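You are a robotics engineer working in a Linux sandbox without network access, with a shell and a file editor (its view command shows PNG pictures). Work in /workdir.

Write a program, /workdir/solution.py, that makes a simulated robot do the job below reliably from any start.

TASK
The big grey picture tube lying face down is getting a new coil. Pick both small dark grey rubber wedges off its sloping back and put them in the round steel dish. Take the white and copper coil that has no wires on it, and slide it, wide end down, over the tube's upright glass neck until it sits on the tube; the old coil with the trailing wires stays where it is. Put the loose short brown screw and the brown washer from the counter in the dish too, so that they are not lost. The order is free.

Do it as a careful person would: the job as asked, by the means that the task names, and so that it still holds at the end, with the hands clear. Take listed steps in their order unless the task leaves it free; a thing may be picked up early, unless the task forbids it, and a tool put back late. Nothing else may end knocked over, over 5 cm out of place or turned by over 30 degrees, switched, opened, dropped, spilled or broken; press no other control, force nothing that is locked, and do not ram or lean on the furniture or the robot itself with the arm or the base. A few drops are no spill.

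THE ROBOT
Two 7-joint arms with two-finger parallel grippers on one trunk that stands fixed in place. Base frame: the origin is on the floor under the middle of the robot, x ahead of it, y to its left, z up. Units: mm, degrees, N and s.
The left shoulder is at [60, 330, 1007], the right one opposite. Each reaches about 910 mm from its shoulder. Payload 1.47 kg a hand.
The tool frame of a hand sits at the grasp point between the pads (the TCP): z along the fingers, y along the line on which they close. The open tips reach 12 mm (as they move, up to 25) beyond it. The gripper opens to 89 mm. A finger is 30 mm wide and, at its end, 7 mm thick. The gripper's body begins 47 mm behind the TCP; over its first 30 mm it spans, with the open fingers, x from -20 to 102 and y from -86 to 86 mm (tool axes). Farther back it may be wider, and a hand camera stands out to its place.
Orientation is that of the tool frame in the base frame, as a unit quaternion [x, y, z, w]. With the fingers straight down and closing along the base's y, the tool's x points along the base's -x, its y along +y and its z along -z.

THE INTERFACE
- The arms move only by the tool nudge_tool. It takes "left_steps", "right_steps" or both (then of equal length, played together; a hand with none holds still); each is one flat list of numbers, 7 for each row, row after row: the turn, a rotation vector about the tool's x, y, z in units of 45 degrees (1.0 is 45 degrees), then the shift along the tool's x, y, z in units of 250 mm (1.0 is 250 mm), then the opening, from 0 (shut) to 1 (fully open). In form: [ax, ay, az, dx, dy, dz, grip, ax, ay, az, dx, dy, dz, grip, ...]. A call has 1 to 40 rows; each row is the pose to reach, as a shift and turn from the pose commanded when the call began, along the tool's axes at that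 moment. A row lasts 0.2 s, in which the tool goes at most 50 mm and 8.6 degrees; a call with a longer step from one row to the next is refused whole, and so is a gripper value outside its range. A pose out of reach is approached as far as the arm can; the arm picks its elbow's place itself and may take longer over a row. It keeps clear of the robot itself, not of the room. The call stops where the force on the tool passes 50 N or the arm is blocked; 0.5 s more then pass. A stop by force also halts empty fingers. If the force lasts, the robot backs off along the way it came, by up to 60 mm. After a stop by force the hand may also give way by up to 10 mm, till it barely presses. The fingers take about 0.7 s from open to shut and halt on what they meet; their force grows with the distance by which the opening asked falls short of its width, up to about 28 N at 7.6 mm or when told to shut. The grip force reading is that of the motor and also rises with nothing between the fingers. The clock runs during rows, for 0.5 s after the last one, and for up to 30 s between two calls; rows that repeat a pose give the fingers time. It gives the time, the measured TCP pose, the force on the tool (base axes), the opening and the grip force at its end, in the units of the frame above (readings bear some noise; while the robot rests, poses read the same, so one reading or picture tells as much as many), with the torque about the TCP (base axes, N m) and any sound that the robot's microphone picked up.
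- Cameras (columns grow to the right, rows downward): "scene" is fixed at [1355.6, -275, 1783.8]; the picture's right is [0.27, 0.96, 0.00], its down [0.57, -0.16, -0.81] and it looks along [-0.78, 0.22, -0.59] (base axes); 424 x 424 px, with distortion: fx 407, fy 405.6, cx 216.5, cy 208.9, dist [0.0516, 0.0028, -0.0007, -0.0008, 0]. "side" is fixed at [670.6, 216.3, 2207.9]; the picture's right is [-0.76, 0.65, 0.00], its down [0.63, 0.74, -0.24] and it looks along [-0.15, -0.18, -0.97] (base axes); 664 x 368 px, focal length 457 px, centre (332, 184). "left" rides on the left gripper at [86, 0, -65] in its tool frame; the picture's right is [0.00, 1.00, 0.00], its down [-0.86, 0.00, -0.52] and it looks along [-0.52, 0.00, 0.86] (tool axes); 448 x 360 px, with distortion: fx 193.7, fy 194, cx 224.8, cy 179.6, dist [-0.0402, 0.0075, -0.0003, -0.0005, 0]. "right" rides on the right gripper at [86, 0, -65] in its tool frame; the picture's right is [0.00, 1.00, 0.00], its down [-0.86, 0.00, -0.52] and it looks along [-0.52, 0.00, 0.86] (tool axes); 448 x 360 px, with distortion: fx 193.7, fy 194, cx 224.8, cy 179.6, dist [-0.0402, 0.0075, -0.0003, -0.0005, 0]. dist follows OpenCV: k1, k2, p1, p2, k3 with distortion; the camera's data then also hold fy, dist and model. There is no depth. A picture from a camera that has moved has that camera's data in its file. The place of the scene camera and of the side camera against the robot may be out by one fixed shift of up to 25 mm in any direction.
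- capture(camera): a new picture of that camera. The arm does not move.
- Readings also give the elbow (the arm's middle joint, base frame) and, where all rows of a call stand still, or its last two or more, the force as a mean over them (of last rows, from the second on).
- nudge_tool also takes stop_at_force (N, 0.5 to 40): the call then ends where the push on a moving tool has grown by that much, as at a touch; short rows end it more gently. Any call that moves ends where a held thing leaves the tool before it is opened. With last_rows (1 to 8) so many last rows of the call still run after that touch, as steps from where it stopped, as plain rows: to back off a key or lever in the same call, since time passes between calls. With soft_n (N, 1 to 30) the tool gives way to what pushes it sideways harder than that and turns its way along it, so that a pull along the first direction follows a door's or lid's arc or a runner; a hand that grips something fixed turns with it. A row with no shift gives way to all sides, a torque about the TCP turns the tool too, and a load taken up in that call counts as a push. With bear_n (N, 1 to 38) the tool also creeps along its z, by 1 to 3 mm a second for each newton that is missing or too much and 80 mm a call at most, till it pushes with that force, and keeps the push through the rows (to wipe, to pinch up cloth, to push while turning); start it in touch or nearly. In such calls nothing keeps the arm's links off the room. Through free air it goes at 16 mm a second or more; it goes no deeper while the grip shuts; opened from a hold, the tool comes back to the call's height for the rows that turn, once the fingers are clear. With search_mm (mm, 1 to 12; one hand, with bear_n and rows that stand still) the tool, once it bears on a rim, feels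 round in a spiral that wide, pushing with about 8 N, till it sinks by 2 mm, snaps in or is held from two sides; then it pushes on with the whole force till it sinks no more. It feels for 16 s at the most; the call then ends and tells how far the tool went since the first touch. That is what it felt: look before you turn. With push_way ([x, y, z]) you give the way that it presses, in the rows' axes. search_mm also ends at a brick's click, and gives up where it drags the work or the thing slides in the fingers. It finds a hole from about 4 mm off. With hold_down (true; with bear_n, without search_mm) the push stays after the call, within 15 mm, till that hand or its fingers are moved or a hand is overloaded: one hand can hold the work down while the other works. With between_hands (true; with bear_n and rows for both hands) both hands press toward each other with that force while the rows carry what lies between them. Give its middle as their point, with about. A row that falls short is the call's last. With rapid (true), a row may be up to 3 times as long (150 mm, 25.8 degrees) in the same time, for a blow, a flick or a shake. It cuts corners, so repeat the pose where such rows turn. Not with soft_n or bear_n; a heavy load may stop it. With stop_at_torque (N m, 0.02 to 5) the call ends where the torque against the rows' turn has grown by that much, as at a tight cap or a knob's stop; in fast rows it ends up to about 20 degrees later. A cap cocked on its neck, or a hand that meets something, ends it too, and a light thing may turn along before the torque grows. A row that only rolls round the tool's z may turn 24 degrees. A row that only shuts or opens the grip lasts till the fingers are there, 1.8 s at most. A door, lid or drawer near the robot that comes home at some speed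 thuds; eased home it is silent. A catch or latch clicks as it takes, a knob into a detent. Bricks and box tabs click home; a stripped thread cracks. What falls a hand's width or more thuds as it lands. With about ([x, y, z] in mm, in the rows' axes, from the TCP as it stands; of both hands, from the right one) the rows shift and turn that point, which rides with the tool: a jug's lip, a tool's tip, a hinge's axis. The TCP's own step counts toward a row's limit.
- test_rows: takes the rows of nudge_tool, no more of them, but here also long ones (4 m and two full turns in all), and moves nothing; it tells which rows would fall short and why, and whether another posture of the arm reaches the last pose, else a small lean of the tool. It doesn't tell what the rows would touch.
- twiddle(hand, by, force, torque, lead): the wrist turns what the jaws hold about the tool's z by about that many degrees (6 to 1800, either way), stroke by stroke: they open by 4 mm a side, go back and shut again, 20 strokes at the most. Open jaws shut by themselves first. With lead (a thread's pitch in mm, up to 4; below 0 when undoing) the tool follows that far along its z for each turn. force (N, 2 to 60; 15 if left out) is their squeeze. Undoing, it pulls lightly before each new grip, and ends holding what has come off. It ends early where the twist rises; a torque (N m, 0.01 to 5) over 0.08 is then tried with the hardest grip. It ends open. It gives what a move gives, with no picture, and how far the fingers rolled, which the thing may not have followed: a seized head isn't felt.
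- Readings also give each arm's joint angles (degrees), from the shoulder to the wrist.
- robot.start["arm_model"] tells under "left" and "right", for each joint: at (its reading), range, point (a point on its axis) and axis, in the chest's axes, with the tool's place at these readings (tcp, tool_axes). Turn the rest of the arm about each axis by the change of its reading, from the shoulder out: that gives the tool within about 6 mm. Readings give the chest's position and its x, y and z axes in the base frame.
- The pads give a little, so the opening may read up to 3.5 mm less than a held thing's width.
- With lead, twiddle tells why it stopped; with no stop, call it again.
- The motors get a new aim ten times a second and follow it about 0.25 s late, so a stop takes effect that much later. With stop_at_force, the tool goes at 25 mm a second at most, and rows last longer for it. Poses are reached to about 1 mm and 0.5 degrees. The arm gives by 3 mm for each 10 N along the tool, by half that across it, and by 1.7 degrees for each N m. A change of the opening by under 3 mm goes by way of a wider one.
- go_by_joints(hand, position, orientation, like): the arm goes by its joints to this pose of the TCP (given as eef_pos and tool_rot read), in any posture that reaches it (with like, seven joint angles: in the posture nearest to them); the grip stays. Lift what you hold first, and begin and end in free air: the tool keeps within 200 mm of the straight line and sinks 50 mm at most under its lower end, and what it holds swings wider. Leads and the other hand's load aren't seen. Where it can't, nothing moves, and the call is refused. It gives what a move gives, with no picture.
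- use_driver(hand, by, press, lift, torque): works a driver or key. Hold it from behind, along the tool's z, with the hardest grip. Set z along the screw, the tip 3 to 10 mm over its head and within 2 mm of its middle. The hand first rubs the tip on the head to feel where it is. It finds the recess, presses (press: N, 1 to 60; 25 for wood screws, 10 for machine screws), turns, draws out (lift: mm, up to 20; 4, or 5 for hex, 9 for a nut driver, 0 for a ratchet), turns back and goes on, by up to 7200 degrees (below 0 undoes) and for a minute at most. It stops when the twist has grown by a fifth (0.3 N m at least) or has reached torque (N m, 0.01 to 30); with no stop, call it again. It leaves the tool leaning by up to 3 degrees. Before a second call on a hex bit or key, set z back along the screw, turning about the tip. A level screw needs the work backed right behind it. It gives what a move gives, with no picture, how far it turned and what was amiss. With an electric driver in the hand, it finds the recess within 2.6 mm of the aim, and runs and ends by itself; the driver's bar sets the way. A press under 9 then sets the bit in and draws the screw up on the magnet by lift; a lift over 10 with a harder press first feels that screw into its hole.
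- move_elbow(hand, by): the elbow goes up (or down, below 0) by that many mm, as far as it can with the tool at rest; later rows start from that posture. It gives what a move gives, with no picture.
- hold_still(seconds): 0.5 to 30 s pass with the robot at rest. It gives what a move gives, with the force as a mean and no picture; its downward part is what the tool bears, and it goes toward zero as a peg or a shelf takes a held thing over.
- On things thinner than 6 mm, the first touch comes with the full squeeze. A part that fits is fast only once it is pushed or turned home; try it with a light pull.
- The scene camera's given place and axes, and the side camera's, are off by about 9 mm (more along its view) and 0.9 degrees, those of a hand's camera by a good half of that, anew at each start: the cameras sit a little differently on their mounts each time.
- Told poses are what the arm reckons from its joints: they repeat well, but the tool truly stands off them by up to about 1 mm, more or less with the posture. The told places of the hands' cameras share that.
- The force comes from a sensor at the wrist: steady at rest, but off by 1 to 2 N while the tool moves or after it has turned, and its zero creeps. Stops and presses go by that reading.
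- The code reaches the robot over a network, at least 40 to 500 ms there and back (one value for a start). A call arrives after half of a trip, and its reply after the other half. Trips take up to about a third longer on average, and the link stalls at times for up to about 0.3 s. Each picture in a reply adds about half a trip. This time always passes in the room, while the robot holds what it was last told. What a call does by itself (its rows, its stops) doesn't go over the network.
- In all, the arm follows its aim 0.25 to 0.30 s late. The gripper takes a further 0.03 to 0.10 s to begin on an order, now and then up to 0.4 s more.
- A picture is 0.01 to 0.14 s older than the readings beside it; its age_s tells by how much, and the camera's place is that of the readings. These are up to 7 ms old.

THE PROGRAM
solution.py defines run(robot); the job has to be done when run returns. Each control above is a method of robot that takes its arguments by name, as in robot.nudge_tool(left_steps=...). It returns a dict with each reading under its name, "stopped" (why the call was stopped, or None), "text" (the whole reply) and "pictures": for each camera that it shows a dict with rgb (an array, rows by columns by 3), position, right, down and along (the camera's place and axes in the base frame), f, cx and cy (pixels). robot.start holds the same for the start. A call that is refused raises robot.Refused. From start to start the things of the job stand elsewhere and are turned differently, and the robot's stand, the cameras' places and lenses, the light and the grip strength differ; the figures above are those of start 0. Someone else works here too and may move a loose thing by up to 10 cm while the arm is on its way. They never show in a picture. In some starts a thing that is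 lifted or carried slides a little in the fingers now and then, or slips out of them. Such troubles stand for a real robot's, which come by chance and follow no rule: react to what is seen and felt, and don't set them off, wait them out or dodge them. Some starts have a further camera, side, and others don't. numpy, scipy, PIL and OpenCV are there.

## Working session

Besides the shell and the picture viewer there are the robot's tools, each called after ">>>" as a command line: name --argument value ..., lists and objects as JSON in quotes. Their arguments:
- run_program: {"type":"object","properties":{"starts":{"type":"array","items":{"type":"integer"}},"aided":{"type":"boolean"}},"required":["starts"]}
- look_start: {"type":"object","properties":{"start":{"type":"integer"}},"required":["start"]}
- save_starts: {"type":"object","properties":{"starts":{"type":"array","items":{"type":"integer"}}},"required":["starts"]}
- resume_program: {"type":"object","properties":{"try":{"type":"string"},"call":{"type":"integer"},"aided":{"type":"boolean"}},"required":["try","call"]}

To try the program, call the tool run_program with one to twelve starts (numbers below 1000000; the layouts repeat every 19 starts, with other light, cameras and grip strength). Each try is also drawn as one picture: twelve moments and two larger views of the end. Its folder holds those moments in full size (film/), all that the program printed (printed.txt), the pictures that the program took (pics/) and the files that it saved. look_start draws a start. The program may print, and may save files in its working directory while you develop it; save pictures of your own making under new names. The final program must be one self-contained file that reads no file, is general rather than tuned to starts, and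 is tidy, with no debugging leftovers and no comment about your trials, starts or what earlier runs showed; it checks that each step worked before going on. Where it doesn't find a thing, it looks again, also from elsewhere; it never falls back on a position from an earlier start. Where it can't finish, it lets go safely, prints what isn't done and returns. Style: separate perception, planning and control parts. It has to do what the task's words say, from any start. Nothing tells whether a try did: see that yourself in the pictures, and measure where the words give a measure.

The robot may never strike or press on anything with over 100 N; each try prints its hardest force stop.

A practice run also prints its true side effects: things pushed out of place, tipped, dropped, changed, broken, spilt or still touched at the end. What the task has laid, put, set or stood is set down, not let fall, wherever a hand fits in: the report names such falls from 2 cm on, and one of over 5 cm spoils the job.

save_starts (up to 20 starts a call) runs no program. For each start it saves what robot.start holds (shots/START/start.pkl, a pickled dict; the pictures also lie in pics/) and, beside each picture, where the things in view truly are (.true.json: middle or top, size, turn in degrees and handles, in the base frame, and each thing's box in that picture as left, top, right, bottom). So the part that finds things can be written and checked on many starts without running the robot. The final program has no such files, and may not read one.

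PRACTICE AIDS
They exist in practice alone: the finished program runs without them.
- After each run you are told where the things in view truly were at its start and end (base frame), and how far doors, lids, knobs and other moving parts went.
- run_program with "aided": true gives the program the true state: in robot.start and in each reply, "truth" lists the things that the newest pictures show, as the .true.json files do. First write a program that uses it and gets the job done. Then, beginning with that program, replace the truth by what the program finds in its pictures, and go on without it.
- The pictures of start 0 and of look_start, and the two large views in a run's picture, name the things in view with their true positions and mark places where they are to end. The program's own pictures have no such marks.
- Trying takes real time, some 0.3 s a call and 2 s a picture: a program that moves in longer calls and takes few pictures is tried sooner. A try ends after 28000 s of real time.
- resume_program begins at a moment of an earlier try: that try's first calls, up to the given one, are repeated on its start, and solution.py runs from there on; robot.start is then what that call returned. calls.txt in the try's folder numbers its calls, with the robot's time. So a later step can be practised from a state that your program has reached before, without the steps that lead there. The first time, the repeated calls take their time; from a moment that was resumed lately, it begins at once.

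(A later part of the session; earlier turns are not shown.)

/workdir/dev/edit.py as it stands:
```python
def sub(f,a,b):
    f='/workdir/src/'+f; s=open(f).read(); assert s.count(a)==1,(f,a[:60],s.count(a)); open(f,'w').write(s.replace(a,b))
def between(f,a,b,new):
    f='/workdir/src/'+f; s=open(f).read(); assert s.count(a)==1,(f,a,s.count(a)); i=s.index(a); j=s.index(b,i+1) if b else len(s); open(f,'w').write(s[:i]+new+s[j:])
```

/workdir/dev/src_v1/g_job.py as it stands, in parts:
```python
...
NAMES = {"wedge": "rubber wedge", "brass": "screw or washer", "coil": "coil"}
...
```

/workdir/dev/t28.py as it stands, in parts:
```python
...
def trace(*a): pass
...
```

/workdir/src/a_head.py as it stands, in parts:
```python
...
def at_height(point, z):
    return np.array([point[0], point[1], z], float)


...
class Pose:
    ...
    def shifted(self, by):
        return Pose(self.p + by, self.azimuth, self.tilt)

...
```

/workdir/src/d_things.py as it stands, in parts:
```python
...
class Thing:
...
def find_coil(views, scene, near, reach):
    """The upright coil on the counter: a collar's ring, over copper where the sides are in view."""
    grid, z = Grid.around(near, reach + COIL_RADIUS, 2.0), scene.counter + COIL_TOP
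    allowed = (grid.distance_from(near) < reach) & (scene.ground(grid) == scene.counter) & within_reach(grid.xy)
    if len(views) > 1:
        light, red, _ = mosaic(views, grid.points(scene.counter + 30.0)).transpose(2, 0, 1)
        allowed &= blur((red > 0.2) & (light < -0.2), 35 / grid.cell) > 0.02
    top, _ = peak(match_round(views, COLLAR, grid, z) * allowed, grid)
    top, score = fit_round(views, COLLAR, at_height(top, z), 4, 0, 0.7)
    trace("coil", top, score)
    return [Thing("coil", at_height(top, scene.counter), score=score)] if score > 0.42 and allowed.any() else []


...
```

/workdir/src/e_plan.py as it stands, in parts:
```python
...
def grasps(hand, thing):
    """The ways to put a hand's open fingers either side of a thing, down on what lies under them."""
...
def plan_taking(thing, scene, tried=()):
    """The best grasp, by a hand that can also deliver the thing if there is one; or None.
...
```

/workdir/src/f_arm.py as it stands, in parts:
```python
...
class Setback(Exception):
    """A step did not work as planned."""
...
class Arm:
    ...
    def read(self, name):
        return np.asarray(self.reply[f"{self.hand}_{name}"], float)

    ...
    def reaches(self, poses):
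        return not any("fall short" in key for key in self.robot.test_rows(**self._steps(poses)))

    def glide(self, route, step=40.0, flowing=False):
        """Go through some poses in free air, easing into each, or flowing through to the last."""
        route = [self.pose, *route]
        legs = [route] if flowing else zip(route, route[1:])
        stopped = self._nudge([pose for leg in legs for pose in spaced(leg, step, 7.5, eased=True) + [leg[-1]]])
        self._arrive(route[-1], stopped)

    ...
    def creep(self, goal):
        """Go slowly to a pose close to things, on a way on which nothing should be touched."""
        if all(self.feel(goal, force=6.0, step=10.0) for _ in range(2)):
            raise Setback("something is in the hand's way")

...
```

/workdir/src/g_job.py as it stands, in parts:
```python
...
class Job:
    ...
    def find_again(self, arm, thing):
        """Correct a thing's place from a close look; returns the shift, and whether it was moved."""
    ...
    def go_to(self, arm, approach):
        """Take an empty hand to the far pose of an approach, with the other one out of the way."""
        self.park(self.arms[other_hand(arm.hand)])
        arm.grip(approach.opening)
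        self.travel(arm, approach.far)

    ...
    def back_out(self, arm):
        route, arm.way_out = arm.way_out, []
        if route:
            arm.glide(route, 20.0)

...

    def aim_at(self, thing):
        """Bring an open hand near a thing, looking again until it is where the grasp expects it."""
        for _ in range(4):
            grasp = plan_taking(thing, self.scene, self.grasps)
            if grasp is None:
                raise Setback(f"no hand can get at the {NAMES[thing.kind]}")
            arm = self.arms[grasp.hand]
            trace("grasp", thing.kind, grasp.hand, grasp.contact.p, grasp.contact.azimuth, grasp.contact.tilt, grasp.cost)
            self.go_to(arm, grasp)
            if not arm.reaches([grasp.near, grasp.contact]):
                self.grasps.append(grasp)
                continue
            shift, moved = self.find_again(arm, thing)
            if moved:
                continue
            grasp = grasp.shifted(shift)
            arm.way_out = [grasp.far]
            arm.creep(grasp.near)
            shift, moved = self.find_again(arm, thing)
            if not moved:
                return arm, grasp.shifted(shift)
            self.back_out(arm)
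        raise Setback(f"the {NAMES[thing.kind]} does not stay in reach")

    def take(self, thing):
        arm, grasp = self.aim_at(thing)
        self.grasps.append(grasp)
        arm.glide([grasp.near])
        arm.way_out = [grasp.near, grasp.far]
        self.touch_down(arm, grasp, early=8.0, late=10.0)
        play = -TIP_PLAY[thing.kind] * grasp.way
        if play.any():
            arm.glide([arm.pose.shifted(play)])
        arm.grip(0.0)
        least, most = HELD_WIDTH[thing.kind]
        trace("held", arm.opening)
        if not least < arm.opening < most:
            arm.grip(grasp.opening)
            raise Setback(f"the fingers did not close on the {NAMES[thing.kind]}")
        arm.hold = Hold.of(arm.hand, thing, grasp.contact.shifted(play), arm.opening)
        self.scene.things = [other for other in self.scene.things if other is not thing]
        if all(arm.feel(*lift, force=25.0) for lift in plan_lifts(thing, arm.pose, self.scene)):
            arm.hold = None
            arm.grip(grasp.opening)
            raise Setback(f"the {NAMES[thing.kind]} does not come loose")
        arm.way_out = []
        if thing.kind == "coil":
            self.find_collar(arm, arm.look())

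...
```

View /workdir/pics/a.png

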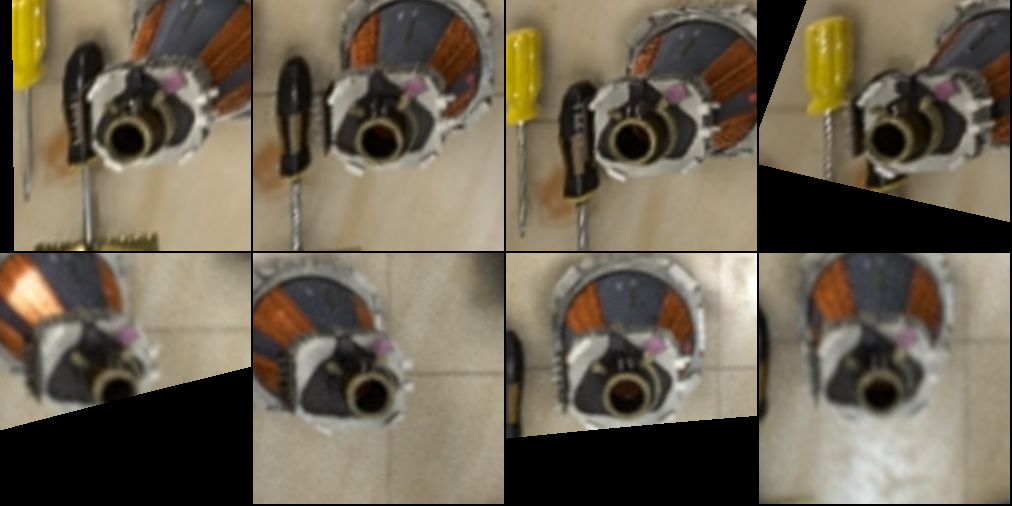

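```bash
cd /workdir && cat > /tmp/e.py <<'E'
exec(open('/workdir/dev/edit.py').read())
sub('d_things.py','''    return [Thing("coil", at_height(top, scene.counter), score=score)] if score > 0.42 and allowed.any() else []''',
'''    least = 0.3 if len(views) > 1 else 0.45
    return [Thing("coil", at_height(top, scene.counter))] if score > least and allowed.any() else []''')
between('g_job.py','    def aim_at(self, thing):','        arm.glide([grasp.near])\n        arm.way_out = [grasp.near, grasp.far]','''    def aim_at(self, thing):
        """Bring an open hand near a thing, looking again until it is where the grasp expects it.

        If it twice shows from the far pose but not from the near one, the far look has to do.
        """
        tried, unseen_before = list(self.grasps), False
        for _ in range(5):
            grasp = plan_taking(thing, self.scene, tried)
            if grasp is None:
                raise Setback(f"no hand can get at the {NAMES[thing.kind]}")
            arm = self.arms[grasp.hand]
            trace("grasp", thing.kind, grasp.hand, grasp.contact.p, grasp.contact.azimuth, grasp.contact.tilt, grasp.cost)
            self.grasps.append(grasp)
            self.go_to(arm, grasp)
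            if not arm.reaches([grasp.near, grasp.contact]):
                tried.append(grasp)
                continue
            shift, moved = self.find_again(arm, thing)
            if moved:
                continue
            grasp = grasp.shifted(shift)
            arm.way_out = [grasp.far]
            arm.creep(grasp.near)
            try:
                shift, moved = self.find_again(arm, thing)
            except Setback:
                shift, moved, unseen_before = np.zeros(3), not unseen_before, True
            if not moved:
                return arm, grasp.shifted(shift)
            self.back_out(arm)
        raise Setback(f"the {NAMES[thing.kind]} does not stay in reach")

    def take(self, thing):
        arm, grasp = self.aim_at(thing)
''')
E
python3 /tmp/e.py && sh dev/build.sh && sed -n '/def take(self/,/def deliver/p' src/g_job.py | head -12; cat dev/x5.py; cat dev/drop.sh; grep -l "slipped" runs/*/printed.txt | while read f; do echo $f $(grep slipped $f | tr '\n' ' '); done
```

```text
    def take(self, thing):
        arm, grasp = self.aim_at(thing)
        arm.glide([grasp.near])
        arm.way_out = [grasp.near, grasp.far]
        self.touch_down(arm, grasp, early=8.0, late=10.0)
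        play = -TIP_PLAY[thing.kind] * grasp.way
        if play.any():
            arm.glide([arm.pose.shifted(play)])
        arm.grip(0.0)
        least, most = HELD_WIDTH[thing.kind]
        trace("held", arm.opening)
        if not least < arm.opening < most:


def resumed_job(robot, folder, snap):
    """Dev only: a Job in the state of an earlier run, with the coil in the left hand."""
    import glob
    job = Job(robot)
    d = _pk.load(open(folder + '/scene.pkl', 'rb')); d['grid'] = WORK_AREA; d['things'] = []; d['drops'] = []
    d['stored'] = {'wedge': d['stored']['wedge'], 'brass': [450.0, 450.0]}
    job.scene = Scene(**d); job.surveys = 1
    for hand, arm in job.arms.items():
        s = _pk.load(open(sorted(glob.glob(folder + f'/snap[123]*_{hand}_*.pkl'))[0], 'rb'))
        arm.mount, arm.tint = s['mount'], s['tint']
    arm = job.arms['left']; arm.asked_opening = 0.0
    pose = arm.pose
    arm.hold = Hold.of('left', Thing('coil', pose.p + 6 * heading(pose.azimuth) - 109 * UP), pose, arm.opening)
    job.grasps.append(Approach('left', pose, -UP, 73.0))
    job.find_collar(arm, arm.look())
    return job, arm


def run(robot):
    job, arm = resumed_job(robot, '/workdir/runs/@RUN@', 0)
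    obstacles = Obstacles(job.scene)
    goal = plan_seating(arm.hold, job.scene, obstacles).contact
    route = plan_carry(arm.hold, arm.pose, goal, obstacles)
    rows = spaced([arm.pose, *route], 25.0, 7.5, eased=True)
    whole = length_of([arm.pose] + rows)
    k = next(k for k in range(1, len(rows)) if length_of([arm.pose] + rows[:k + 1]) > @F@ * whole)
    print('length', whole, 'rows', len(rows), 'drop at', k, rows[k].p + rows[k].R @ arm.hold.foot - job.scene.neck)
    steps = np.reshape(arm._steps(rows[:k + 2])['left_steps'], (-1, 7))
    steps[k - 1:, 6] = 1.0
    arm.hold = None; arm.asked_opening = FULL_OPENING
    arm.reply = robot.nudge_tool(left_steps=steps.ravel().tolist())
    print(arm.reply['text'][-300:])
    job.scene.drops.append(('coil', arm.pose.p))
    if @RECOVER@:
        job.work_on()
        job.finish()
    else:
        job.attempt(job.survey)
#!/bin/sh
# drop.sh RUN FRACTION RECOVER
sed "s/@RUN@/$1/; s/@F@/$2/; s/@RECOVER@/${3:-False}/" /workdir/dev/x5.py > /tmp/x5.py; sh /workdir/dev/build.sh /tmp/x5.py
runs/011_start19/printed.txt Setback: the rubber wedge slipped out of the fingers.
runs/011_start20/printed.txt Setback: the coil slipped out of the fingers.
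runs/011_start21/printed.txt Setback: the screw or washer slipped out of the fingers.
runs/011_start27/printed.txt Setback: the screw or washer slipped out of the fingers.
runs/025_start26/printed.txt Setback: the coil slipped out of the fingers. Setback: the screw or washer slipped out of the fingers.
runs/026_start30/printed.txt Setback: the coil slipped out of the fingers.
runs/026_start32/printed.txt Setback: the screw or washer slipped out of the fingers.
runs/026_start34/printed.txt Setback: the screw or washer slipped out of the fingers. Setback: the screw or washer slipped out of the fingers.
runs/032_start36/printed.txt Setback: the rubber wedge slipped out of the fingers.
runs/032_start37/printed.txt Setback: the coil slipped out of the fingers.
runs/032_start46/printed.txt Setback: the screw or washer slipped out of the fingers.
```

>>> run_program --starts '[46,37,47,48,49,50,51,52,53,54,55,56]'

```text
start 46: the program ran to its end; ended at 347 s after 178 calls; force stops 0; side effects: none; picture: runs/033_start46/film.png
truly, at the start (base frame, mm): rubber wedge middle [623.0, 277.0, 1050.0], turned 163.0 degrees; steel parts dish middle [550.0, -212.0, 921.0], turned 58.0 degrees; rubber wedge middle [676.0, 166.0, 1052.0], turned -112.0 degrees; spare yoke middle [752.0, -221.0, 955.0], turned -82.0 degrees; picture tube middle [737.0, 246.0, 1066.0], turned -90.0 degrees; tube screw middle [542.0, -363.0, 911.0], turned -50.0 degrees; tube washer middle [712.0, -329.0, 901.0], turned -24.0 degrees; lid middle [690.0, -555.0, 1110.0], turned -90.0 degrees
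truly, at the end (base frame, mm): rubber wedge middle [577.0, -211.0, 921.0], turned 134.0 degrees; steel parts dish middle [550.0, -212.0, 921.0], turned 58.0 degrees; rubber wedge middle [529.0, -226.0, 920.0], turned -168.0 degrees; spare yoke middle [710.0, 250.0, 1110.0], turned -48.0 degrees; picture tube middle [737.0, 246.0, 1066.0], turned -90.0 degrees; tube screw middle [564.0, -227.0, 925.0], turned -36.0 degrees; tube washer middle [530.0, -199.0, 915.0], turned -5.0 degrees; lid middle [690.0, -555.0, 1110.0], turned -90.0 degrees
Setback: the fingers did not close on the screw or washer.
Done: the coil sits on the tube; the wedges, the screw and the washer are in the dish.

start 37: the program ran to its end; ended at 506 s after 283 calls; force stops 0; side effects: spare yoke tipped; spare yoke was dropped, not set down; picture: runs/033_start37/film.png
truly, at the start (base frame, mm): rubber wedge middle [623.0, 277.0, 1050.0], turned 163.0 degrees; steel parts dish middle [555.0, -127.0, 921.0], turned -153.0 degrees; rubber wedge middle [676.0, 166.0, 1052.0], turned -112.0 degrees; spare yoke middle [788.0, -197.0, 955.0], turned -56.0 degrees; picture tube middle [737.0, 246.0, 1066.0], turned -90.0 degrees; tube screw middle [587.0, -438.0, 911.0], turned -56.0 degrees; tube washer middle [646.0, -327.0, 901.0], turned 98.0 degrees; lid middle [690.0, -555.0, 1110.0], turned -90.0 degrees
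truly, at the end (base frame, mm): rubber wedge middle [585.0, -127.0, 921.0], turned 140.0 degrees; steel parts dish middle [555.0, -127.0, 921.0], turned -153.0 degrees; rubber wedge middle [528.0, -143.0, 920.0], turned -158.0 degrees; spare yoke middle [793.0, -195.0, 949.0], turned 5.0 degrees; picture tube middle [737.0, 246.0, 1066.0], turned -90.0 degrees; tube screw middle [532.0, -108.0, 925.0], turned -110.0 degrees; tube washer middle [554.0, -98.0, 915.0], turned 71.0 degrees; lid middle [690.0, -555.0, 1110.0], turned -90.0 degrees
truly, parts that move: kitchen scale tare button slides from 0 (shut) to 2 (open) mm: -0 at the start, -0 to -0 on the way, -0 at the end
Setback: the coil slipped out of the fingers.
Setback: the coil slipped out of the fingers.
Setback: the coil slipped out of the fingers.
Setback: no coil is in sight.
Setback: no coil is in sight.
Setback: no coil is in sight.
Setback: no coil is in sight.
Setback: no coil is in sight.
Not in place: 1 x coil.

start 47: the program ran to its end; ended at 289 s after 133 calls; force stops 0; side effects: none; picture: runs/033_start47/film.png
truly, at the start (base frame, mm): rubber wedge middle [573.0, 327.0, 1050.0], turned 163.0 degrees; steel parts dish middle [502.0, -76.0, 921.0], turned 67.0 degrees; rubber wedge middle [626.0, 216.0, 1052.0], turned -112.0 degrees; spare yoke middle [820.0, -46.0, 955.0], turned 95.0 degrees; picture tube middle [687.0, 296.0, 1066.0], turned -90.0 degrees; tube screw middle [655.0, -226.0, 911.0], turned 157.0 degrees; tube washer middle [662.0, -357.0, 901.0], turned 148.0 degrees; lid middle [640.0, -505.0, 1110.0], turned -90.0 degrees; enamel mug middle [520.0, -505.0, 940.0], turned -180.0 degrees; kettle lid middle [528.0, -655.0, 1037.0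], turned 180.0 degrees; water bottle middle [640.0, -505.0, 1006.0], turned -90.0 degrees
truly, at the end (base frame, mm): rubber wedge middle [527.0, -76.0, 921.0], turned 139.0 degrees; steel parts dish middle [502.0, -76.0, 921.0], turned 67.0 degrees; rubber wedge middle [482.0, -91.0, 920.0], turned 179.0 degrees; spare yoke middle [661.0, 300.0, 1110.0], turned 102.0 degrees; picture tube middle [687.0, 296.0, 1066.0], turned -90.0 degrees; tube screw middle [520.0, -108.0, 925.0], turned 160.0 degrees; tube washer middle [500.0, -53.0, 915.0], turned -162.0 degrees; lid middle [640.0, -505.0, 1110.0], turned -90.0 degrees; kettle lid middle [528.0, -655.0, 1037.0], turned 180.0 degrees
Done: the coil sits on the tube; the wedges, the screw and the washer are in the dish.

start 48: the program ran to its end; ended at 369 s after 165 calls; force stops 0; side effects: none; picture: runs/033_start48/film.png
truly, at the start (base frame, mm): rubber wedge middle [573.0, 277.0, 1050.0], turned 163.0 degrees; steel parts dish middle [537.0, -135.0, 921.0], turned -86.0 degrees; rubber wedge middle [626.0, 166.0, 1052.0], turned -112.0 degrees; spare yoke middle [838.0, -119.0, 955.0], turned 62.0 degrees; picture tube middle [687.0, 246.0, 1066.0], turned -90.0 degrees; tube screw middle [654.0, -406.0, 911.0], turned -69.0 degrees; tube washer middle [605.0, -303.0, 901.0], turned 18.0 degrees; lid middle [640.0, -555.0, 1110.0], turned -90.0 degrees; enamel mug middle [520.0, -555.0, 940.0], turned -180.0 degrees
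truly, at the end (base frame, mm): rubber wedge middle [564.0, -136.0, 921.0], turned 137.0 degrees; steel parts dish middle [537.0, -135.0, 921.0], turned -86.0 degrees; rubber wedge middle [518.0, -157.0, 920.0], turned -155.0 degrees; spare yoke middle [660.0, 250.0, 1110.0], turned 72.0 degrees; picture tube middle [687.0, 246.0, 1066.0], turned -90.0 degrees; tube screw middle [514.0, -124.0, 925.0], turned -38.0 degrees; tube washer middle [537.0, -110.0, 915.0], turned 55.0 degrees; lid middle [640.0, -555.0, 1110.0], turned -90.0 degrees
truly, parts that move: kitchen scale tare button slides from 0 (shut) to 2 (open) mm: -0 at the start, -0 to -0 on the way, -0 at the end
Setback: the screw or washer slipped out of the fingers.
Done: the coil sits on the tube; the wedges, the screw and the washer are in the dish.

start 49: the program ran to its end; ended at 328 s after 159 calls; force stops 0; side effects: none; picture: runs/033_start49/film.png
truly, at the start (base frame, mm): rubber wedge middle [623.0, 327.0, 1050.0], turned 163.0 degrees; steel parts dish middle [612.0, -61.0, 921.0], turned -180.0 degrees; rubber wedge middle [676.0, 216.0, 1052.0], turned -112.0 degrees; spare yoke middle [871.0, -70.0, 955.0], turned -179.0 degrees; picture tube middle [737.0, 296.0, 1066.0], turned -90.0 degrees; tube screw middle [541.0, -355.0, 911.0], turned -68.0 degrees; tube washer middle [613.0, -179.0, 901.0], turned -64.0 degrees; lid middle [690.0, -505.0, 1110.0], turned -90.0 degrees; enamel mug middle [570.0, -505.0, 940.0], turned -180.0 degrees
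truly, at the end (base frame, mm): rubber wedge middle [641.0, -65.0, 921.0], turned 146.0 degrees; steel parts dish middle [612.0, -61.0, 921.0], turned -180.0 degrees; rubber wedge middle [585.0, -60.0, 920.0], turned 176.0 degrees; spare yoke middle [711.0, 300.0, 1110.0], turned -163.0 degrees; picture tube middle [737.0, 296.0, 1066.0], turned -90.0 degrees; tube screw middle [603.0, -42.0, 926.0], turned -40.0 degrees; tube washer middle [609.0, -90.0, 915.0], turned -81.0 degrees; lid middle [690.0, -505.0, 1110.0], turned -90.0 degrees
Setback: the coil slipped out of the fingers.
Done: the coil sits on the tube; the wedges, the screw and the washer are in the dish.

start 50: the program ran to its end; ended at 361 s after 177 calls; force stops 0; side effects: none; picture: runs/033_start50/film.png
truly, at the start (base frame, mm): rubber wedge middle [623.0, 277.0, 1050.0], turned 163.0 degrees; steel parts dish middle [633.0, -117.0, 921.0], turned 118.0 degrees; rubber wedge middle [676.0, 166.0, 1052.0], turned -112.0 degrees; spare yoke middle [891.0, -97.0, 955.0], turned 0.0 degrees; picture tube middle [737.0, 246.0, 1066.0], turned -90.0 degrees; tube screw middle [717.0, -308.0, 911.0], turned 137.0 degrees; tube washer middle [582.0, -354.0, 901.0], turned -142.0 degrees; lid middle [690.0, -555.0, 1110.0], turned -90.0 degrees
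truly, at the end (base frame, mm): rubber wedge middle [657.0, -116.0, 921.0], turned 143.0 degrees; steel parts dish middle [633.0, -117.0, 921.0], turned 118.0 degrees; rubber wedge middle [606.0, -138.0, 920.0], turned -160.0 degrees; spare yoke middle [710.0, 250.0, 1110.0], turned 8.0 degrees; picture tube middle [737.0, 246.0, 1066.0], turned -90.0 degrees; tube screw middle [646.0, -141.0, 925.0], turned -177.0 degrees; tube washer middle [608.0, -103.0, 915.0], turned -140.0 degrees; lid middle [690.0, -555.0, 1110.0], turned -90.0 degrees
truly, parts that move: kitchen scale tare button slides from 0 (shut) to 2 (open) mm: -0 at the start, -0 to -0 on the way, -0 at the end
Setback: the coil slipped out of the fingers.
Done: the coil sits on the tube; the wedges, the screw and the washer are in the dish.

start 51: the program ran to its end; ended at 315 s after 147 calls; force stops 0; side effects: none; picture: runs/033_start51/film.png
truly, at the start (base frame, mm): rubber wedge middle [623.0, 277.0, 1050.0], turned 163.0 degrees; steel parts dish middle [566.0, -233.0, 921.0], turned -58.0 degrees; rubber wedge middle [676.0, 166.0, 1052.0], turned -112.0 degrees; spare yoke middle [837.0, -160.0, 955.0], turned 107.0 degrees; picture tube middle [737.0, 246.0, 1066.0], turned -90.0 degrees; tube screw middle [622.0, -384.0, 911.0], turned 50.0 degrees; tube washer middle [690.0, -130.0, 901.0], turned -3.0 degrees; lid middle [690.0, -555.0, 1110.0], turned -90.0 degrees
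truly, at the end (base frame, mm): rubber wedge middle [554.0, -211.0, 921.0], turned 130.0 degrees; steel parts dish middle [566.0, -233.0, 921.0], turned -58.0 degrees; rubber wedge middle [596.0, -235.0, 920.0], turned -170.0 degrees; spare yoke middle [710.0, 250.0, 1110.0], turned 121.0 degrees; picture tube middle [737.0, 246.0, 1066.0], turned -90.0 degrees; tube screw middle [566.0, -263.0, 925.0], turned 51.0 degrees; tube washer middle [543.0, -248.0, 915.0], turned -7.0 degrees; lid middle [690.0, -555.0, 1110.0], turned -90.0 degrees
truly, parts that move: kitchen scale tare button slides from 0 (shut) to 2 (open) mm: -0 at the start, -0 to -0 on the way, -0 at the end
Done: the coil sits on the tube; the wedges, the screw and the washer are in the dish.

start 52: the program ran to its end; ended at 307 s after 135 calls; force stops 0; side effects: none; picture: runs/033_start52/film.png
truly, at the start (base frame, mm): rubber wedge middle [573.0, 277.0, 1050.0], turned 163.0 degrees; steel parts dish middle [486.0, -153.0, 921.0], turned 170.0 degrees; rubber wedge middle [626.0, 166.0, 1052.0], turned -112.0 degrees; spare yoke middle [764.0, -154.0, 955.0], turned 164.0 degrees; picture tube middle [687.0, 246.0, 1066.0], turned -90.0 degrees; tube screw middle [614.0, -350.0, 911.0], turned 105.0 degrees; tube washer middle [493.0, -474.0, 901.0], turned 137.0 degrees; lid middle [640.0, -555.0, 1110.0], turned -90.0 degrees; enamel mug middle [520.0, -555.0, 940.0], turned -180.0 degrees
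truly, at the end (base frame, mm): rubber wedge middle [514.0, -153.0, 921.0], turned 134.0 degrees; steel parts dish middle [486.0, -153.0, 921.0], turned 170.0 degrees; rubber wedge middle [464.0, -167.0, 920.0], turned -128.0 degrees; spare yoke middle [660.0, 250.0, 1110.0], turned 178.0 degrees; picture tube middle [687.0, 246.0, 1066.0], turned -90.0 degrees; tube screw middle [480.0, -132.0, 925.0], turned 160.0 degrees; tube washer middle [488.0, -181.0, 915.0], turned -143.0 degrees; lid middle [640.0, -555.0, 1110.0], turned -90.0 degrees
truly, parts that move: kitchen scale tare button slides from 0 (shut) to 2 (open) mm: -0 at the start, -0 to -0 on the way, -0 at the end
Done: the coil sits on the tube; the wedges, the screw and the washer are in the dish.

start 53: the program ran to its end; ended at 266 s after 129 calls; force stops 0; side effects: none; picture: runs/033_start53/film.png
truly, at the start (base frame, mm): rubber wedge middle [573.0, 277.0, 1050.0], turned 163.0 degrees; steel parts dish middle [510.0, -124.0, 921.0], turned -178.0 degrees; rubber wedge middle [626.0, 166.0, 1052.0], turned -112.0 degrees; spare yoke middle [721.0, -106.0, 955.0], turned -74.0 degrees; picture tube middle [687.0, 246.0, 1066.0], turned -90.0 degrees; tube screw middle [543.0, -339.0, 911.0], turned -136.0 degrees; tube washer middle [499.0, -479.0, 901.0], turned -178.0 degrees; degaussing lead middle [725.0, 283.0, 1006.0]; lid middle [640.0, -555.0, 1110.0], turned -90.0 degrees; enamel mug middle [520.0, -555.0, 940.0], turned -180.0 degrees
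truly, at the end (base frame, mm): rubber wedge middle [538.0, -124.0, 921.0], turned 137.0 degrees; steel parts dish middle [510.0, -124.0, 921.0], turned -178.0 degrees; rubber wedge middle [489.0, -137.0, 920.0], turned -156.0 degrees; spare yoke middle [660.0, 250.0, 1110.0], turned -60.0 degrees; picture tube middle [687.0, 246.0, 1066.0], turned -90.0 degrees; tube screw middle [507.0, -91.0, 925.0], turned -105.0 degrees; tube washer middle [486.0, -110.0, 915.0], turned -135.0 degrees; lid middle [640.0, -555.0, 1110.0], turned -90.0 degrees
truly, parts that move: kitchen scale tare button slides from 0 (shut) to 2 (open) mm: -0 at the start, -0 to -0 on the way, -0 at the end
Done: the coil sits on the tube; the wedges, the screw and the washer are in the dish.

start 54: the program ran to its end; ended at 278 s after 126 calls; force stops 0; side effects: none; picture: runs/033_start54/film.png
truly, at the start (base frame, mm): rubber wedge middle [573.0, 227.0, 1050.0], turned 163.0 degrees; steel parts dish middle [505.0, -166.0, 921.0], turned 29.0 degrees; rubber wedge middle [626.0, 116.0, 1052.0], turned -112.0 degrees; spare yoke middle [720.0, -195.0, 955.0], turned -101.0 degrees; picture tube middle [687.0, 196.0, 1066.0], turned -90.0 degrees; tube screw middle [582.0, -436.0, 911.0], turned -121.0 degrees; tube washer middle [498.0, -357.0, 901.0], turned 59.0 degrees; lid middle [640.0, -605.0, 1110.0], turned -90.0 degrees
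truly, at the end (base frame, mm): rubber wedge middle [534.0, -167.0, 921.0], turned 134.0 degrees; steel parts dish middle [505.0, -166.0, 921.0], turned 29.0 degrees; rubber wedge middle [482.0, -177.0, 920.0], turned -154.0 degrees; spare yoke middle [660.0, 200.0, 1110.0], turned -92.0 degrees; picture tube middle [687.0, 196.0, 1066.0], turned -90.0 degrees; tube screw middle [518.0, -191.0, 925.0], turned -62.0 degrees; tube washer middle [504.0, -143.0, 915.0], turned 116.0 degrees; lid middle [640.0, -605.0, 1110.0], turned -90.0 degrees
truly, parts that move: kitchen scale tare button slides from 0 (shut) to 2 (open) mm: -0 at the start, -0 to -0 on the way, -0 at the end
Done: the coil sits on the tube; the wedges, the screw and the washer are in the dish.

start 55: the program ran to its end; ended at 320 s after 150 calls; force stops 0; side effects: none; picture: runs/033_start55/film.png
truly, at the start (base frame, mm): rubber wedge middle [573.0, 327.0, 1050.0], turned 163.0 degrees; steel parts dish middle [518.0, -63.0, 921.0], turned 109.0 degrees; rubber wedge middle [626.0, 216.0, 1052.0], turned -112.0 degrees; spare yoke middle [852.0, -130.0, 955.0], turned -177.0 degrees; picture tube middle [687.0, 296.0, 1066.0], turned -90.0 degrees; tube screw middle [690.0, -358.0, 911.0], turned 33.0 degrees; tube washer middle [461.0, -204.0, 901.0], turned 146.0 degrees; lid middle [640.0, -505.0, 1110.0], turned -90.0 degrees; enamel mug middle [520.0, -505.0, 940.0], turned -180.0 degrees; kettle lid middle [528.0, -655.0, 1037.0], turned 180.0 degrees; water bottle middle [640.0, -505.0, 1006.0], turned -90.0 degrees
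truly, at the end (base frame, mm): rubber wedge middle [545.0, -62.0, 921.0], turned 141.0 degrees; steel parts dish middle [518.0, -63.0, 921.0], turned 109.0 degrees; rubber wedge middle [497.0, -78.0, 920.0], turned -151.0 degrees; spare yoke middle [660.0, 300.0, 1110.0], turned -140.0 degrees; picture tube middle [687.0, 296.0, 1066.0], turned -90.0 degrees; tube screw middle [531.0, -86.0, 925.0], turned 64.0 degrees; tube washer middle [517.0, -40.0, 915.0], turned -164.0 degrees; lid middle [640.0, -505.0, 1110.0], turned -90.0 degrees; kettle lid middle [528.0, -655.0, 1037.0], turned 180.0 degrees
truly, parts that move: kitchen scale tare button slides from 0 (shut) to 2 (open) mm: -0 at the start, -0 to -0 on the way, -0 at the end
Done: the coil sits on the tube; the wedges, the screw and the washer are in the dish.

start 56: the program ran to its end; ended at 284 s after 134 calls; force stops 0; side effects: none; picture: runs/033_start56/film.png
truly, at the start (base frame, mm): rubber wedge middle [623.0, 277.0, 1050.0], turned 163.0 degrees; steel parts dish middle [555.0, -127.0, 921.0], turned -153.0 degrees; rubber wedge middle [676.0, 166.0, 1052.0], turned -112.0 degrees; spare yoke middle [788.0, -197.0, 955.0], turned -56.0 degrees; picture tube middle [737.0, 246.0, 1066.0], turned -90.0 degrees; tube screw middle [587.0, -438.0, 911.0], turned -56.0 degrees; tube washer middle [646.0, -327.0, 901.0], turned 98.0 degrees; lid middle [690.0, -555.0, 1110.0], turned -90.0 degrees
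truly, at the end (base frame, mm): rubber wedge middle [584.0, -128.0, 921.0], turned 139.0 degrees; steel parts dish middle [555.0, -127.0, 921.0], turned -153.0 degrees; rubber wedge middle [532.0, -141.0, 920.0], turned -158.0 degrees; spare yoke middle [710.0, 250.0, 1110.0], turned -27.0 degrees; picture tube middle [737.0, 246.0, 1066.0], turned -90.0 degrees; tube screw middle [560.0, -102.0, 925.0], turned -109.0 degrees; tube washer middle [531.0, -116.0, 915.0], turned 128.0 degrees; lid middle [690.0, -555.0, 1110.0], turned -90.0 degrees
truly, parts that move: kitchen scale tare button slides from 0 (shut) to 2 (open) mm: -0 at the start, -0 to -0 on the way, -0 at the end
Done: the coil sits on the tube; the wedges, the screw and the washer are in the dish.
```

```bash
cd /workdir; for s in 37 49 50; do echo == $s; awk '/^grasp coil/{f=1} f' runs/033_start$s/trace.txt | grep -v "^spot\|^snap.*survey\|^wedge" | grep -v " 0.0 \[" | cut -c1-200 | awk '/^grasp brass/{exit} {print}' | head -75; done
```

```text
== 37
grasp coil left [ 781.5 -191.  1008.4] -35.83 65 2.73
   r [ 360.8 -399.5 1351.3] 0 45 28.5 [ 0.3 -0.2 -0.1] 
   l [ 715.2 -143.8 1082.6] -36 65 73.3 [-0.6 -0.1 -0.1] 
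snap 16 find_again t 147.2
coil [ 785.5 -196.  1009.4] 0.91
   l [ 778.9 -191.  1045. ] -36 65 73.3 [0.5 0.2 0.2] 
snap 17 find_again t 151.6
coil [ 786.3 -196.8 1009.4] 0.95
   l [ 780.  -191.9 1044.8] -36 65 73.3 [-0.5  0.  -0.6] 
   l [ 779.4 -192.3 1006.9] -36 65 73.6 [0.9 0.  1.2] stopped in row 16 (left hand): the force on the tool changed by as much as was asked; the 
touch True 1.52
   l [ 779.4 -192.1 1010.5] -36 65 73.3 [0.6 0.3 0.2] 
held 51.5
Setback: the coil slipped out of the fingers.
   l [ 713.4 -144.3 1082.3] -36 65 69.1 [-0.2 -0.3  0.4] 
   l [ 360.3  400.3 1350.7] 0 45 69.1 [ 0.1 -0.5  0.8] 
fitted [  0.3  -4.4 -67. ] 0.16
coil [ 786.8 -189.1 1009.4] 0.75
dish [ 555.8 -125.7] 0.67
survey [('coil', [787.0, -189.0, 900.0]), ('brass', [646.0, -325.0, 900.0]), ('brass', [589.0, -438.0, 900.0])] {'wedge': [1152.0, 1018.0], 'brass': []}
grasp coil left [ 780.2 -184.4 1008.4] -35.54 65 2.44
   l [ 711.8 -137.3 1080.6] -36 65 73.3 [-0.6 -0.3 -0.1] 
snap 26 find_again t 207.6
coil [ 785.  -188.4 1009.4] 0.93
   l [ 778.  -184.3 1044.9] -36 65 73.3 [ 0.2 -0.3 -0.1] 
snap 27 find_again t 212.2
coil [ 785.7 -189.4 1009.4] 0.96
   l [ 779.2 -184.2 1044.8] -36 65 73.3 [ 0.1 -0.3  0. ] 
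   l [ 779.8 -183.8 1007.8] -35 65 73.3 [0.1 0.4 0.9] stopped in row 16 (left hand): the force on the tool changed by as much as was asked; the 
touch True 0.62
   l [ 779.6 -185.3 1011.6] -35 65 73.3 [ 0.1  0.1 -0.1] 
held 51.8
   l [ 779.5 -184.7 1036.5] -35 65 51.8 [ 0.1 -0.3 -4.7] 
snap 28 take t 222.5
collar [-0.1  0.8  0. ] 0.95
Setback: the coil slipped out of the fingers.
   l [ 360.8  400.  1349.4] 0 45 69.1 [ 0.2 -0.1  0.2] 
fitted [  5.3  -0.8 -68.5] 0.24
coil [ 763.7  -97.4 1009.4] 0.77
dish [ 556. -125.] 0.63
survey [('coil', [764.0, -97.0, 900.0]), ('brass', [647.0, -325.0, 900.0]), ('brass', [589.0, -438.0, 900.0])] {'wedge': [1152.0, 1018.0], 'brass': []}
grasp coil left [ 757.7  -95.3 1009.2] -19.27 60 0.07
   l [ 684.5  -70.3 1091.3] -19 60 73.0 [-0.1  0.1  0.2] 
snap 37 find_again t 269.0
coil [ 762.   -97.4 1009.4] 0.95
   l [ 756.   -95.3 1045.1] -20 60 73.0 [ 0.2 -0.1 -0.4] 
snap 38 find_again t 273.5
coil [ 762.4  -98.1 1009.4] 0.95
   l [ 756.9  -95.6 1046.1] -19 60 73.0 [ 0.3 -0.3 -0.3] 
   l [ 755.9  -96.4 1009.2] -19 60 73.0 [-0.4  0.3  0.8] stopped in row 15 (left hand): the force on the tool changed by as much as was asked; the 
touch True -0.02
   l [ 756.1  -96.3 1012.3] -19 60 73.0 [-0.2  0.5 -0.1] 
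held 51.5
   l [ 756.   -96.2 1037.5] -19 60 51.5 [-0.4 -0.1 -4.7] 
snap 39 take t 283.5
collar [ 0.6  0.3 -1.5] 0.88
Setback: the coil slipped out of the fingers.
   l [ 360.5  399.9 1350.2] 0 45 69.1 [0.1 0.  0.1] 
fitted [  0.3  -3.9 -67. ] 0.2
coil [ 790.2 -172.4 1009.4] 0.2
dish [ 556.1 -126. ] 0.67
survey [('brass', [647.0, -325.0, 900.0]), ('brass', [588.0, -439.0, 900.0])] {'wedge': [1152.0, 1018.0], 'brass': []}
Setback: no coil is in sight.
fitted [  7.   -0.1 -70. ] 0.21
coil [ 792.3 -172.2 1009.4] 0.19
dish [ 556.5 -125.3] 0.63
survey [('brass', [647.0, -325.0, 900.0]), ('brass', [589.0, -438.0, 900.0])] {'wedge': [1152.0, 1018.0], 'brass': []}
== 49
grasp coil right [ 865.9  -73.1 1008.4] 17.68 60 0.0
   r [ 791.4  -96.7 1089.8] 18 60 72.4 [2.8 0.8 0.4] 
snap 16 find_again t 146.3
coil [ 872.9  -71.1 1008.6] 0.89
   r [ 866.6  -73.6 1045.3] 18 60 72.4 [-0.4  0.1 -0.3] 
snap 17 find_again t 151.2
coil [ 871.8  -71.6 1008.6] 0.94
   r [ 866.   -73.  1044.2] 18 60 72.4 [ 0.   0.1 -0.4] 
   r [ 865.7  -73.5 1011. ] 18 60 72.7 [ 0.  -0.4  1. ] stopped in row 14 (right hand): the force on the tool changed by as much as was asked; the
touch True -2.62
   r [ 865.8  -73.5 1014.3] 18 60 72.4 [-0.1 -0.3  0.2] 
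held 51.5
   r [ 866.4  -73.3 1038.6] 18 60 51.5 [ 0.   0.1 -4.7] 
snap 18 take t 161.6
collar [-0.5 -2.3  1.5] 0.93
stand [ 797.5  -95.6 1010.4] 17.48 60.0 4.39
Setback: the coil slipped out of the fingers.
   r [ 359.7 -399.3 1350.3] 0 45 69.1 [-1.5 -0.6 -0.4] 
fitted [  4.5  -2.1 -65.5] 0.21
coil [ 844.5  -87.1 1008.6] 0.69
dish [611.4 -63.2] 0.62
survey [('coil', [845.0, -87.0, 899.0]), ('brass', [614.0, -180.0, 899.0]), ('brass', [543.0, -357.0, 899.0])] {'wedge': [1080.0, 1532.0], 'brass': []}
grasp coil left [ 836.7  -84.8 1007.6] -16.0 65 1.69
   l [ 757.6  -62.5 1080.7] -16 65 73.1 [ 1.4  0.8 -0.3] 
snap 27 find_again t 209.0
coil [ 845.1  -85.8 1008.6] 0.82
   l [ 836.9  -83.6 1044. ] -16 65 73.1 [-0.1  0.  -0.1] 
snap 28 find_again t 213.9
coil [ 844.6  -85.9 1008.6] 0.98
   l [ 836.8  -83.6 1044.1] -16 65 73.1 [ 0.  -0.1 -0.1] 
   l [ 836.5  -84.1 1009.3] -16 65 73.1 [0.  0.2 0.9] stopped in row 15 (left hand): the force on the tool changed by as much as was asked; the 
touch True -1.68
   l [ 836.5  -84.1 1012.8] -16 65 73.1 [0.  0.  0.1] 
held 58.7
   l [ 836.5  -83.9 1037.4] -16 65 58.7 [ 0.   0.2 -4.5] 
snap 29 take t 224.2
collar [ 1.3  2.3 -1.5] 0.97
   l [ 699.9  297.9 1365.9] -2 65 58.7 [-0.3  0.3 -4.5] 
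snap 30 seat t 233.1
collar [-0.5  0.1  1.5] 0.97
   l [ 701.9  297.6 1366.5] -2 65 58.7 [-0.1  0.2 -4.7] 
   l [ 702.2  297.8 1267.8] -2 65 58.7 [ 0.   0.1 -4.5] 
snap 31 centre_on_neck t 239.4
collar [-0.1 -0.1 -1.5] 0.97
tip [ -0.5   0.6 -32.7] 0.76
   l [ 702.1  298.  1242.8] -2 65 58.7 [ 0.1 -0.1 -4.9] 
snap 32 centre_on_neck t 241.5
collar [0.8 0.3 0. ] 0.97
tip [-0.4 -0.1 -7.6] 0.95
   l [ 702.   298.  1167.5] -2 65 58.3 [-0.1  0.1 -3.3] stopped in row 27 (left hand): the force on the tool changed by as much as was asked; the 
seat True 67.6
   l [ 620.6  301.3 1205.8] -2 65 76.0 [0.  0.2 0.2] 
snap 33 seat t 251.3
fitted [ -3.2   0.2 -61. ] 0.6
== 50
grasp coil right [ 881.5  -99.  1010.4] 15.71 60 0.0
   r [ 805.9 -119.2 1091.5] 16 60 72.9 [0.1 0.1 0. ] 
snap 16 find_again t 144.9
coil [ 889.4  -96.1 1010.6] 0.92
   r [ 883.4  -98.6 1046.9] 16 60 72.9 [-0.3 -0.2  0.1] 
snap 17 find_again t 149.7
coil [ 889.8  -96.4 1010.6] 0.97
   r [ 884.2  -97.5 1046.3] 15 60 72.9 [-0.1 -0.1  0.1] 
   r [ 883.7  -98.3 1009.9] 16 60 72.9 [ 0.2 -0.1  0.7] stopped in row 16 (right hand): the force on the tool changed by as much as was asked; the
touch True 0.52
   r [ 883.9  -98.2 1013.2] 16 60 72.9 [0.2 0.1 0.1] 
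held 51.6
   r [ 883.8  -98.3 1038.2] 16 60 51.6 [-0.1  0.2 -4.8] 
snap 18 take t 160.4
collar [0.5 1.  0. ] 0.96
stand [ 802.5 -104.9 1013.9] 16.93 60.0 5.31
   r [ 802.4 -104.6 1038.6] 17 60 51.3 [ 0.1 -0.2 -4.9] 
   r [ 802.6 -104.8 1014.7] 17 60 51.3 [ 0.2 -0.3 -2.4] stopped in row 11 (right hand): the force on the tool changed by as much as was asked; the
touch True -0.79
   r [ 727.8 -127.9 1083.1] 17 60 69.9 [-0.2  0.   0. ] 
grasp coil left [ 802.7 -100.1 1010.4] -17.99 60 0.07
   r [ 360.6 -400.4 1351.1] 0 45 69.9 [-0.2  0.1  0. ] 
   l [ 728.1  -76.9 1092.2] -18 60 72.9 [ 0.  -0.4 -0.4] 
snap 19 find_again t 181.8
coil [ 807.1 -102.6 1010.6] 0.94
   l [ 801.4 -100.7 1046.6] -18 60 72.9 [-0.1 -0.2  0.2] 
snap 20 find_again t 186.7
coil [ 807.7 -103.3 1010.6] 0.96
   l [ 801.3 -100.7 1046.3] -18 60 72.9 [ 0.  -0.1  0. ] 
   l [ 802.2 -101.5 1009.6] -18 60 72.9 [ 0.2 -0.3  1. ] stopped in row 16 (left hand): the force on the tool changed by as much as was asked; the 
touch True 0.82
   l [ 801.9 -101.7 1012.9] -18 60 72.9 [ 0.   0.3 -0.1] 
held 51.6
Setback: the coil slipped out of the fingers.
   l [ 727.9  -77.  1091.1] -18 60 69.6 [-0.2  0.   0.1] 
   l [ 358.9  400.  1348. ] 0 45 69.6 [ 0.1 -0.3  0.1] 
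fitted [  3.6   1.6 -67. ] 0.22
coil [ 813.4 -104.5 1010.6] 0.64
dish [ 631.2 -117.3] 0.62
survey [('coil', [813.0, -105.0, 901.0]), ('brass', [580.0, -353.0, 901.0]), ('brass', [715.0, -308.0, 901.0])] {'wedge': [1153.0, 1036.0], 'brass': []}
grasp coil left [ 807.4 -102.6 1010.4] -17.98 60 0.84
   l [ 733.5  -78.1 1089.8] -18 60 73.2 [ 0.1 -0.2  0.2] 
snap 29 find_again t 243.4
coil [ 814.2 -104.5 1010.6] 0.95
   l [ 808.  -102.2 1046.8] -18 60 73.2 [ 0.1 -0.1  0. ] 
snap 30 find_again t 248.1
coil [ 814.9 -105.2 1010.6] 0.95
   l [ 808.7 -104.3 1045.7] -18 60 73.2 [0.1 0.1 0.1] 
   l [ 809.  -102.9 1009.5] -18 61 73.2 [0.4 0.  0.9] stopped in row 16 (left hand): the force on the tool changed by as much as was asked; the 
touch True 0.92
   l [ 809.4 -102.8 1012.8] -18 60 73.2 [ 0.1 -0.1 -0.2] 
held 51.6
   l [ 809.2 -103.2 1037.3] -18 60 51.6 [-0.2 -0.1 -4.8] 
snap 31 take t 258.7
collar [ 1.8 -0.6 -1.5] 0.95
   l [ 699.9  251.6 1368.7] -7 60 51.6 [-0.2  0.1 -4.7] 
snap 32 seat t 267.0
collar [-0.2 -0.   0. ] 0.93
   l [ 700.3  250.1 1369.3] -7 60 51.6 [-0.3  0.1 -4.8] 
   l [ 700.  251. 1271.] -7 60 51.6 [ 0.1 -0.2 -4.9] 
snap 33 centre_on_neck t 273.1
collar [-0.2 -0.   0. ] 0.95
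tip [ -0.   -0.3 -33.1] 0.86
   l [ 700.   250.5 1246.5] -7 60 51.6 [ 0.   0.2 -4.6] 
snap 34 centre_on_neck t 275.2
collar [0.2 0.  0. ] 0.95
tip [ 0.6  0.3 -8.6] 0.95
   l [ 701.   250.9 1245.9] -7 60 51.6 [ 0.   0.2 -5. ] 
snap 35 centre_on_neck t 276.5
collar [-0.4 -0.3  0. ] 0.95
tip [-0.2  0.3 -8. ] 0.93
   l [ 700.8  251.  1169. ] -7 60 51.6 [-0.5 -0.4 -2.8] stopped in row 29 (left hand): the force on the tool changed by as much as was asked; the 
seat True 68.88
   l [ 623.8  260.7 1213.4] -7 60 69.3 [0.  0.1 0.3] 
snap 36 seat t 286.5
```

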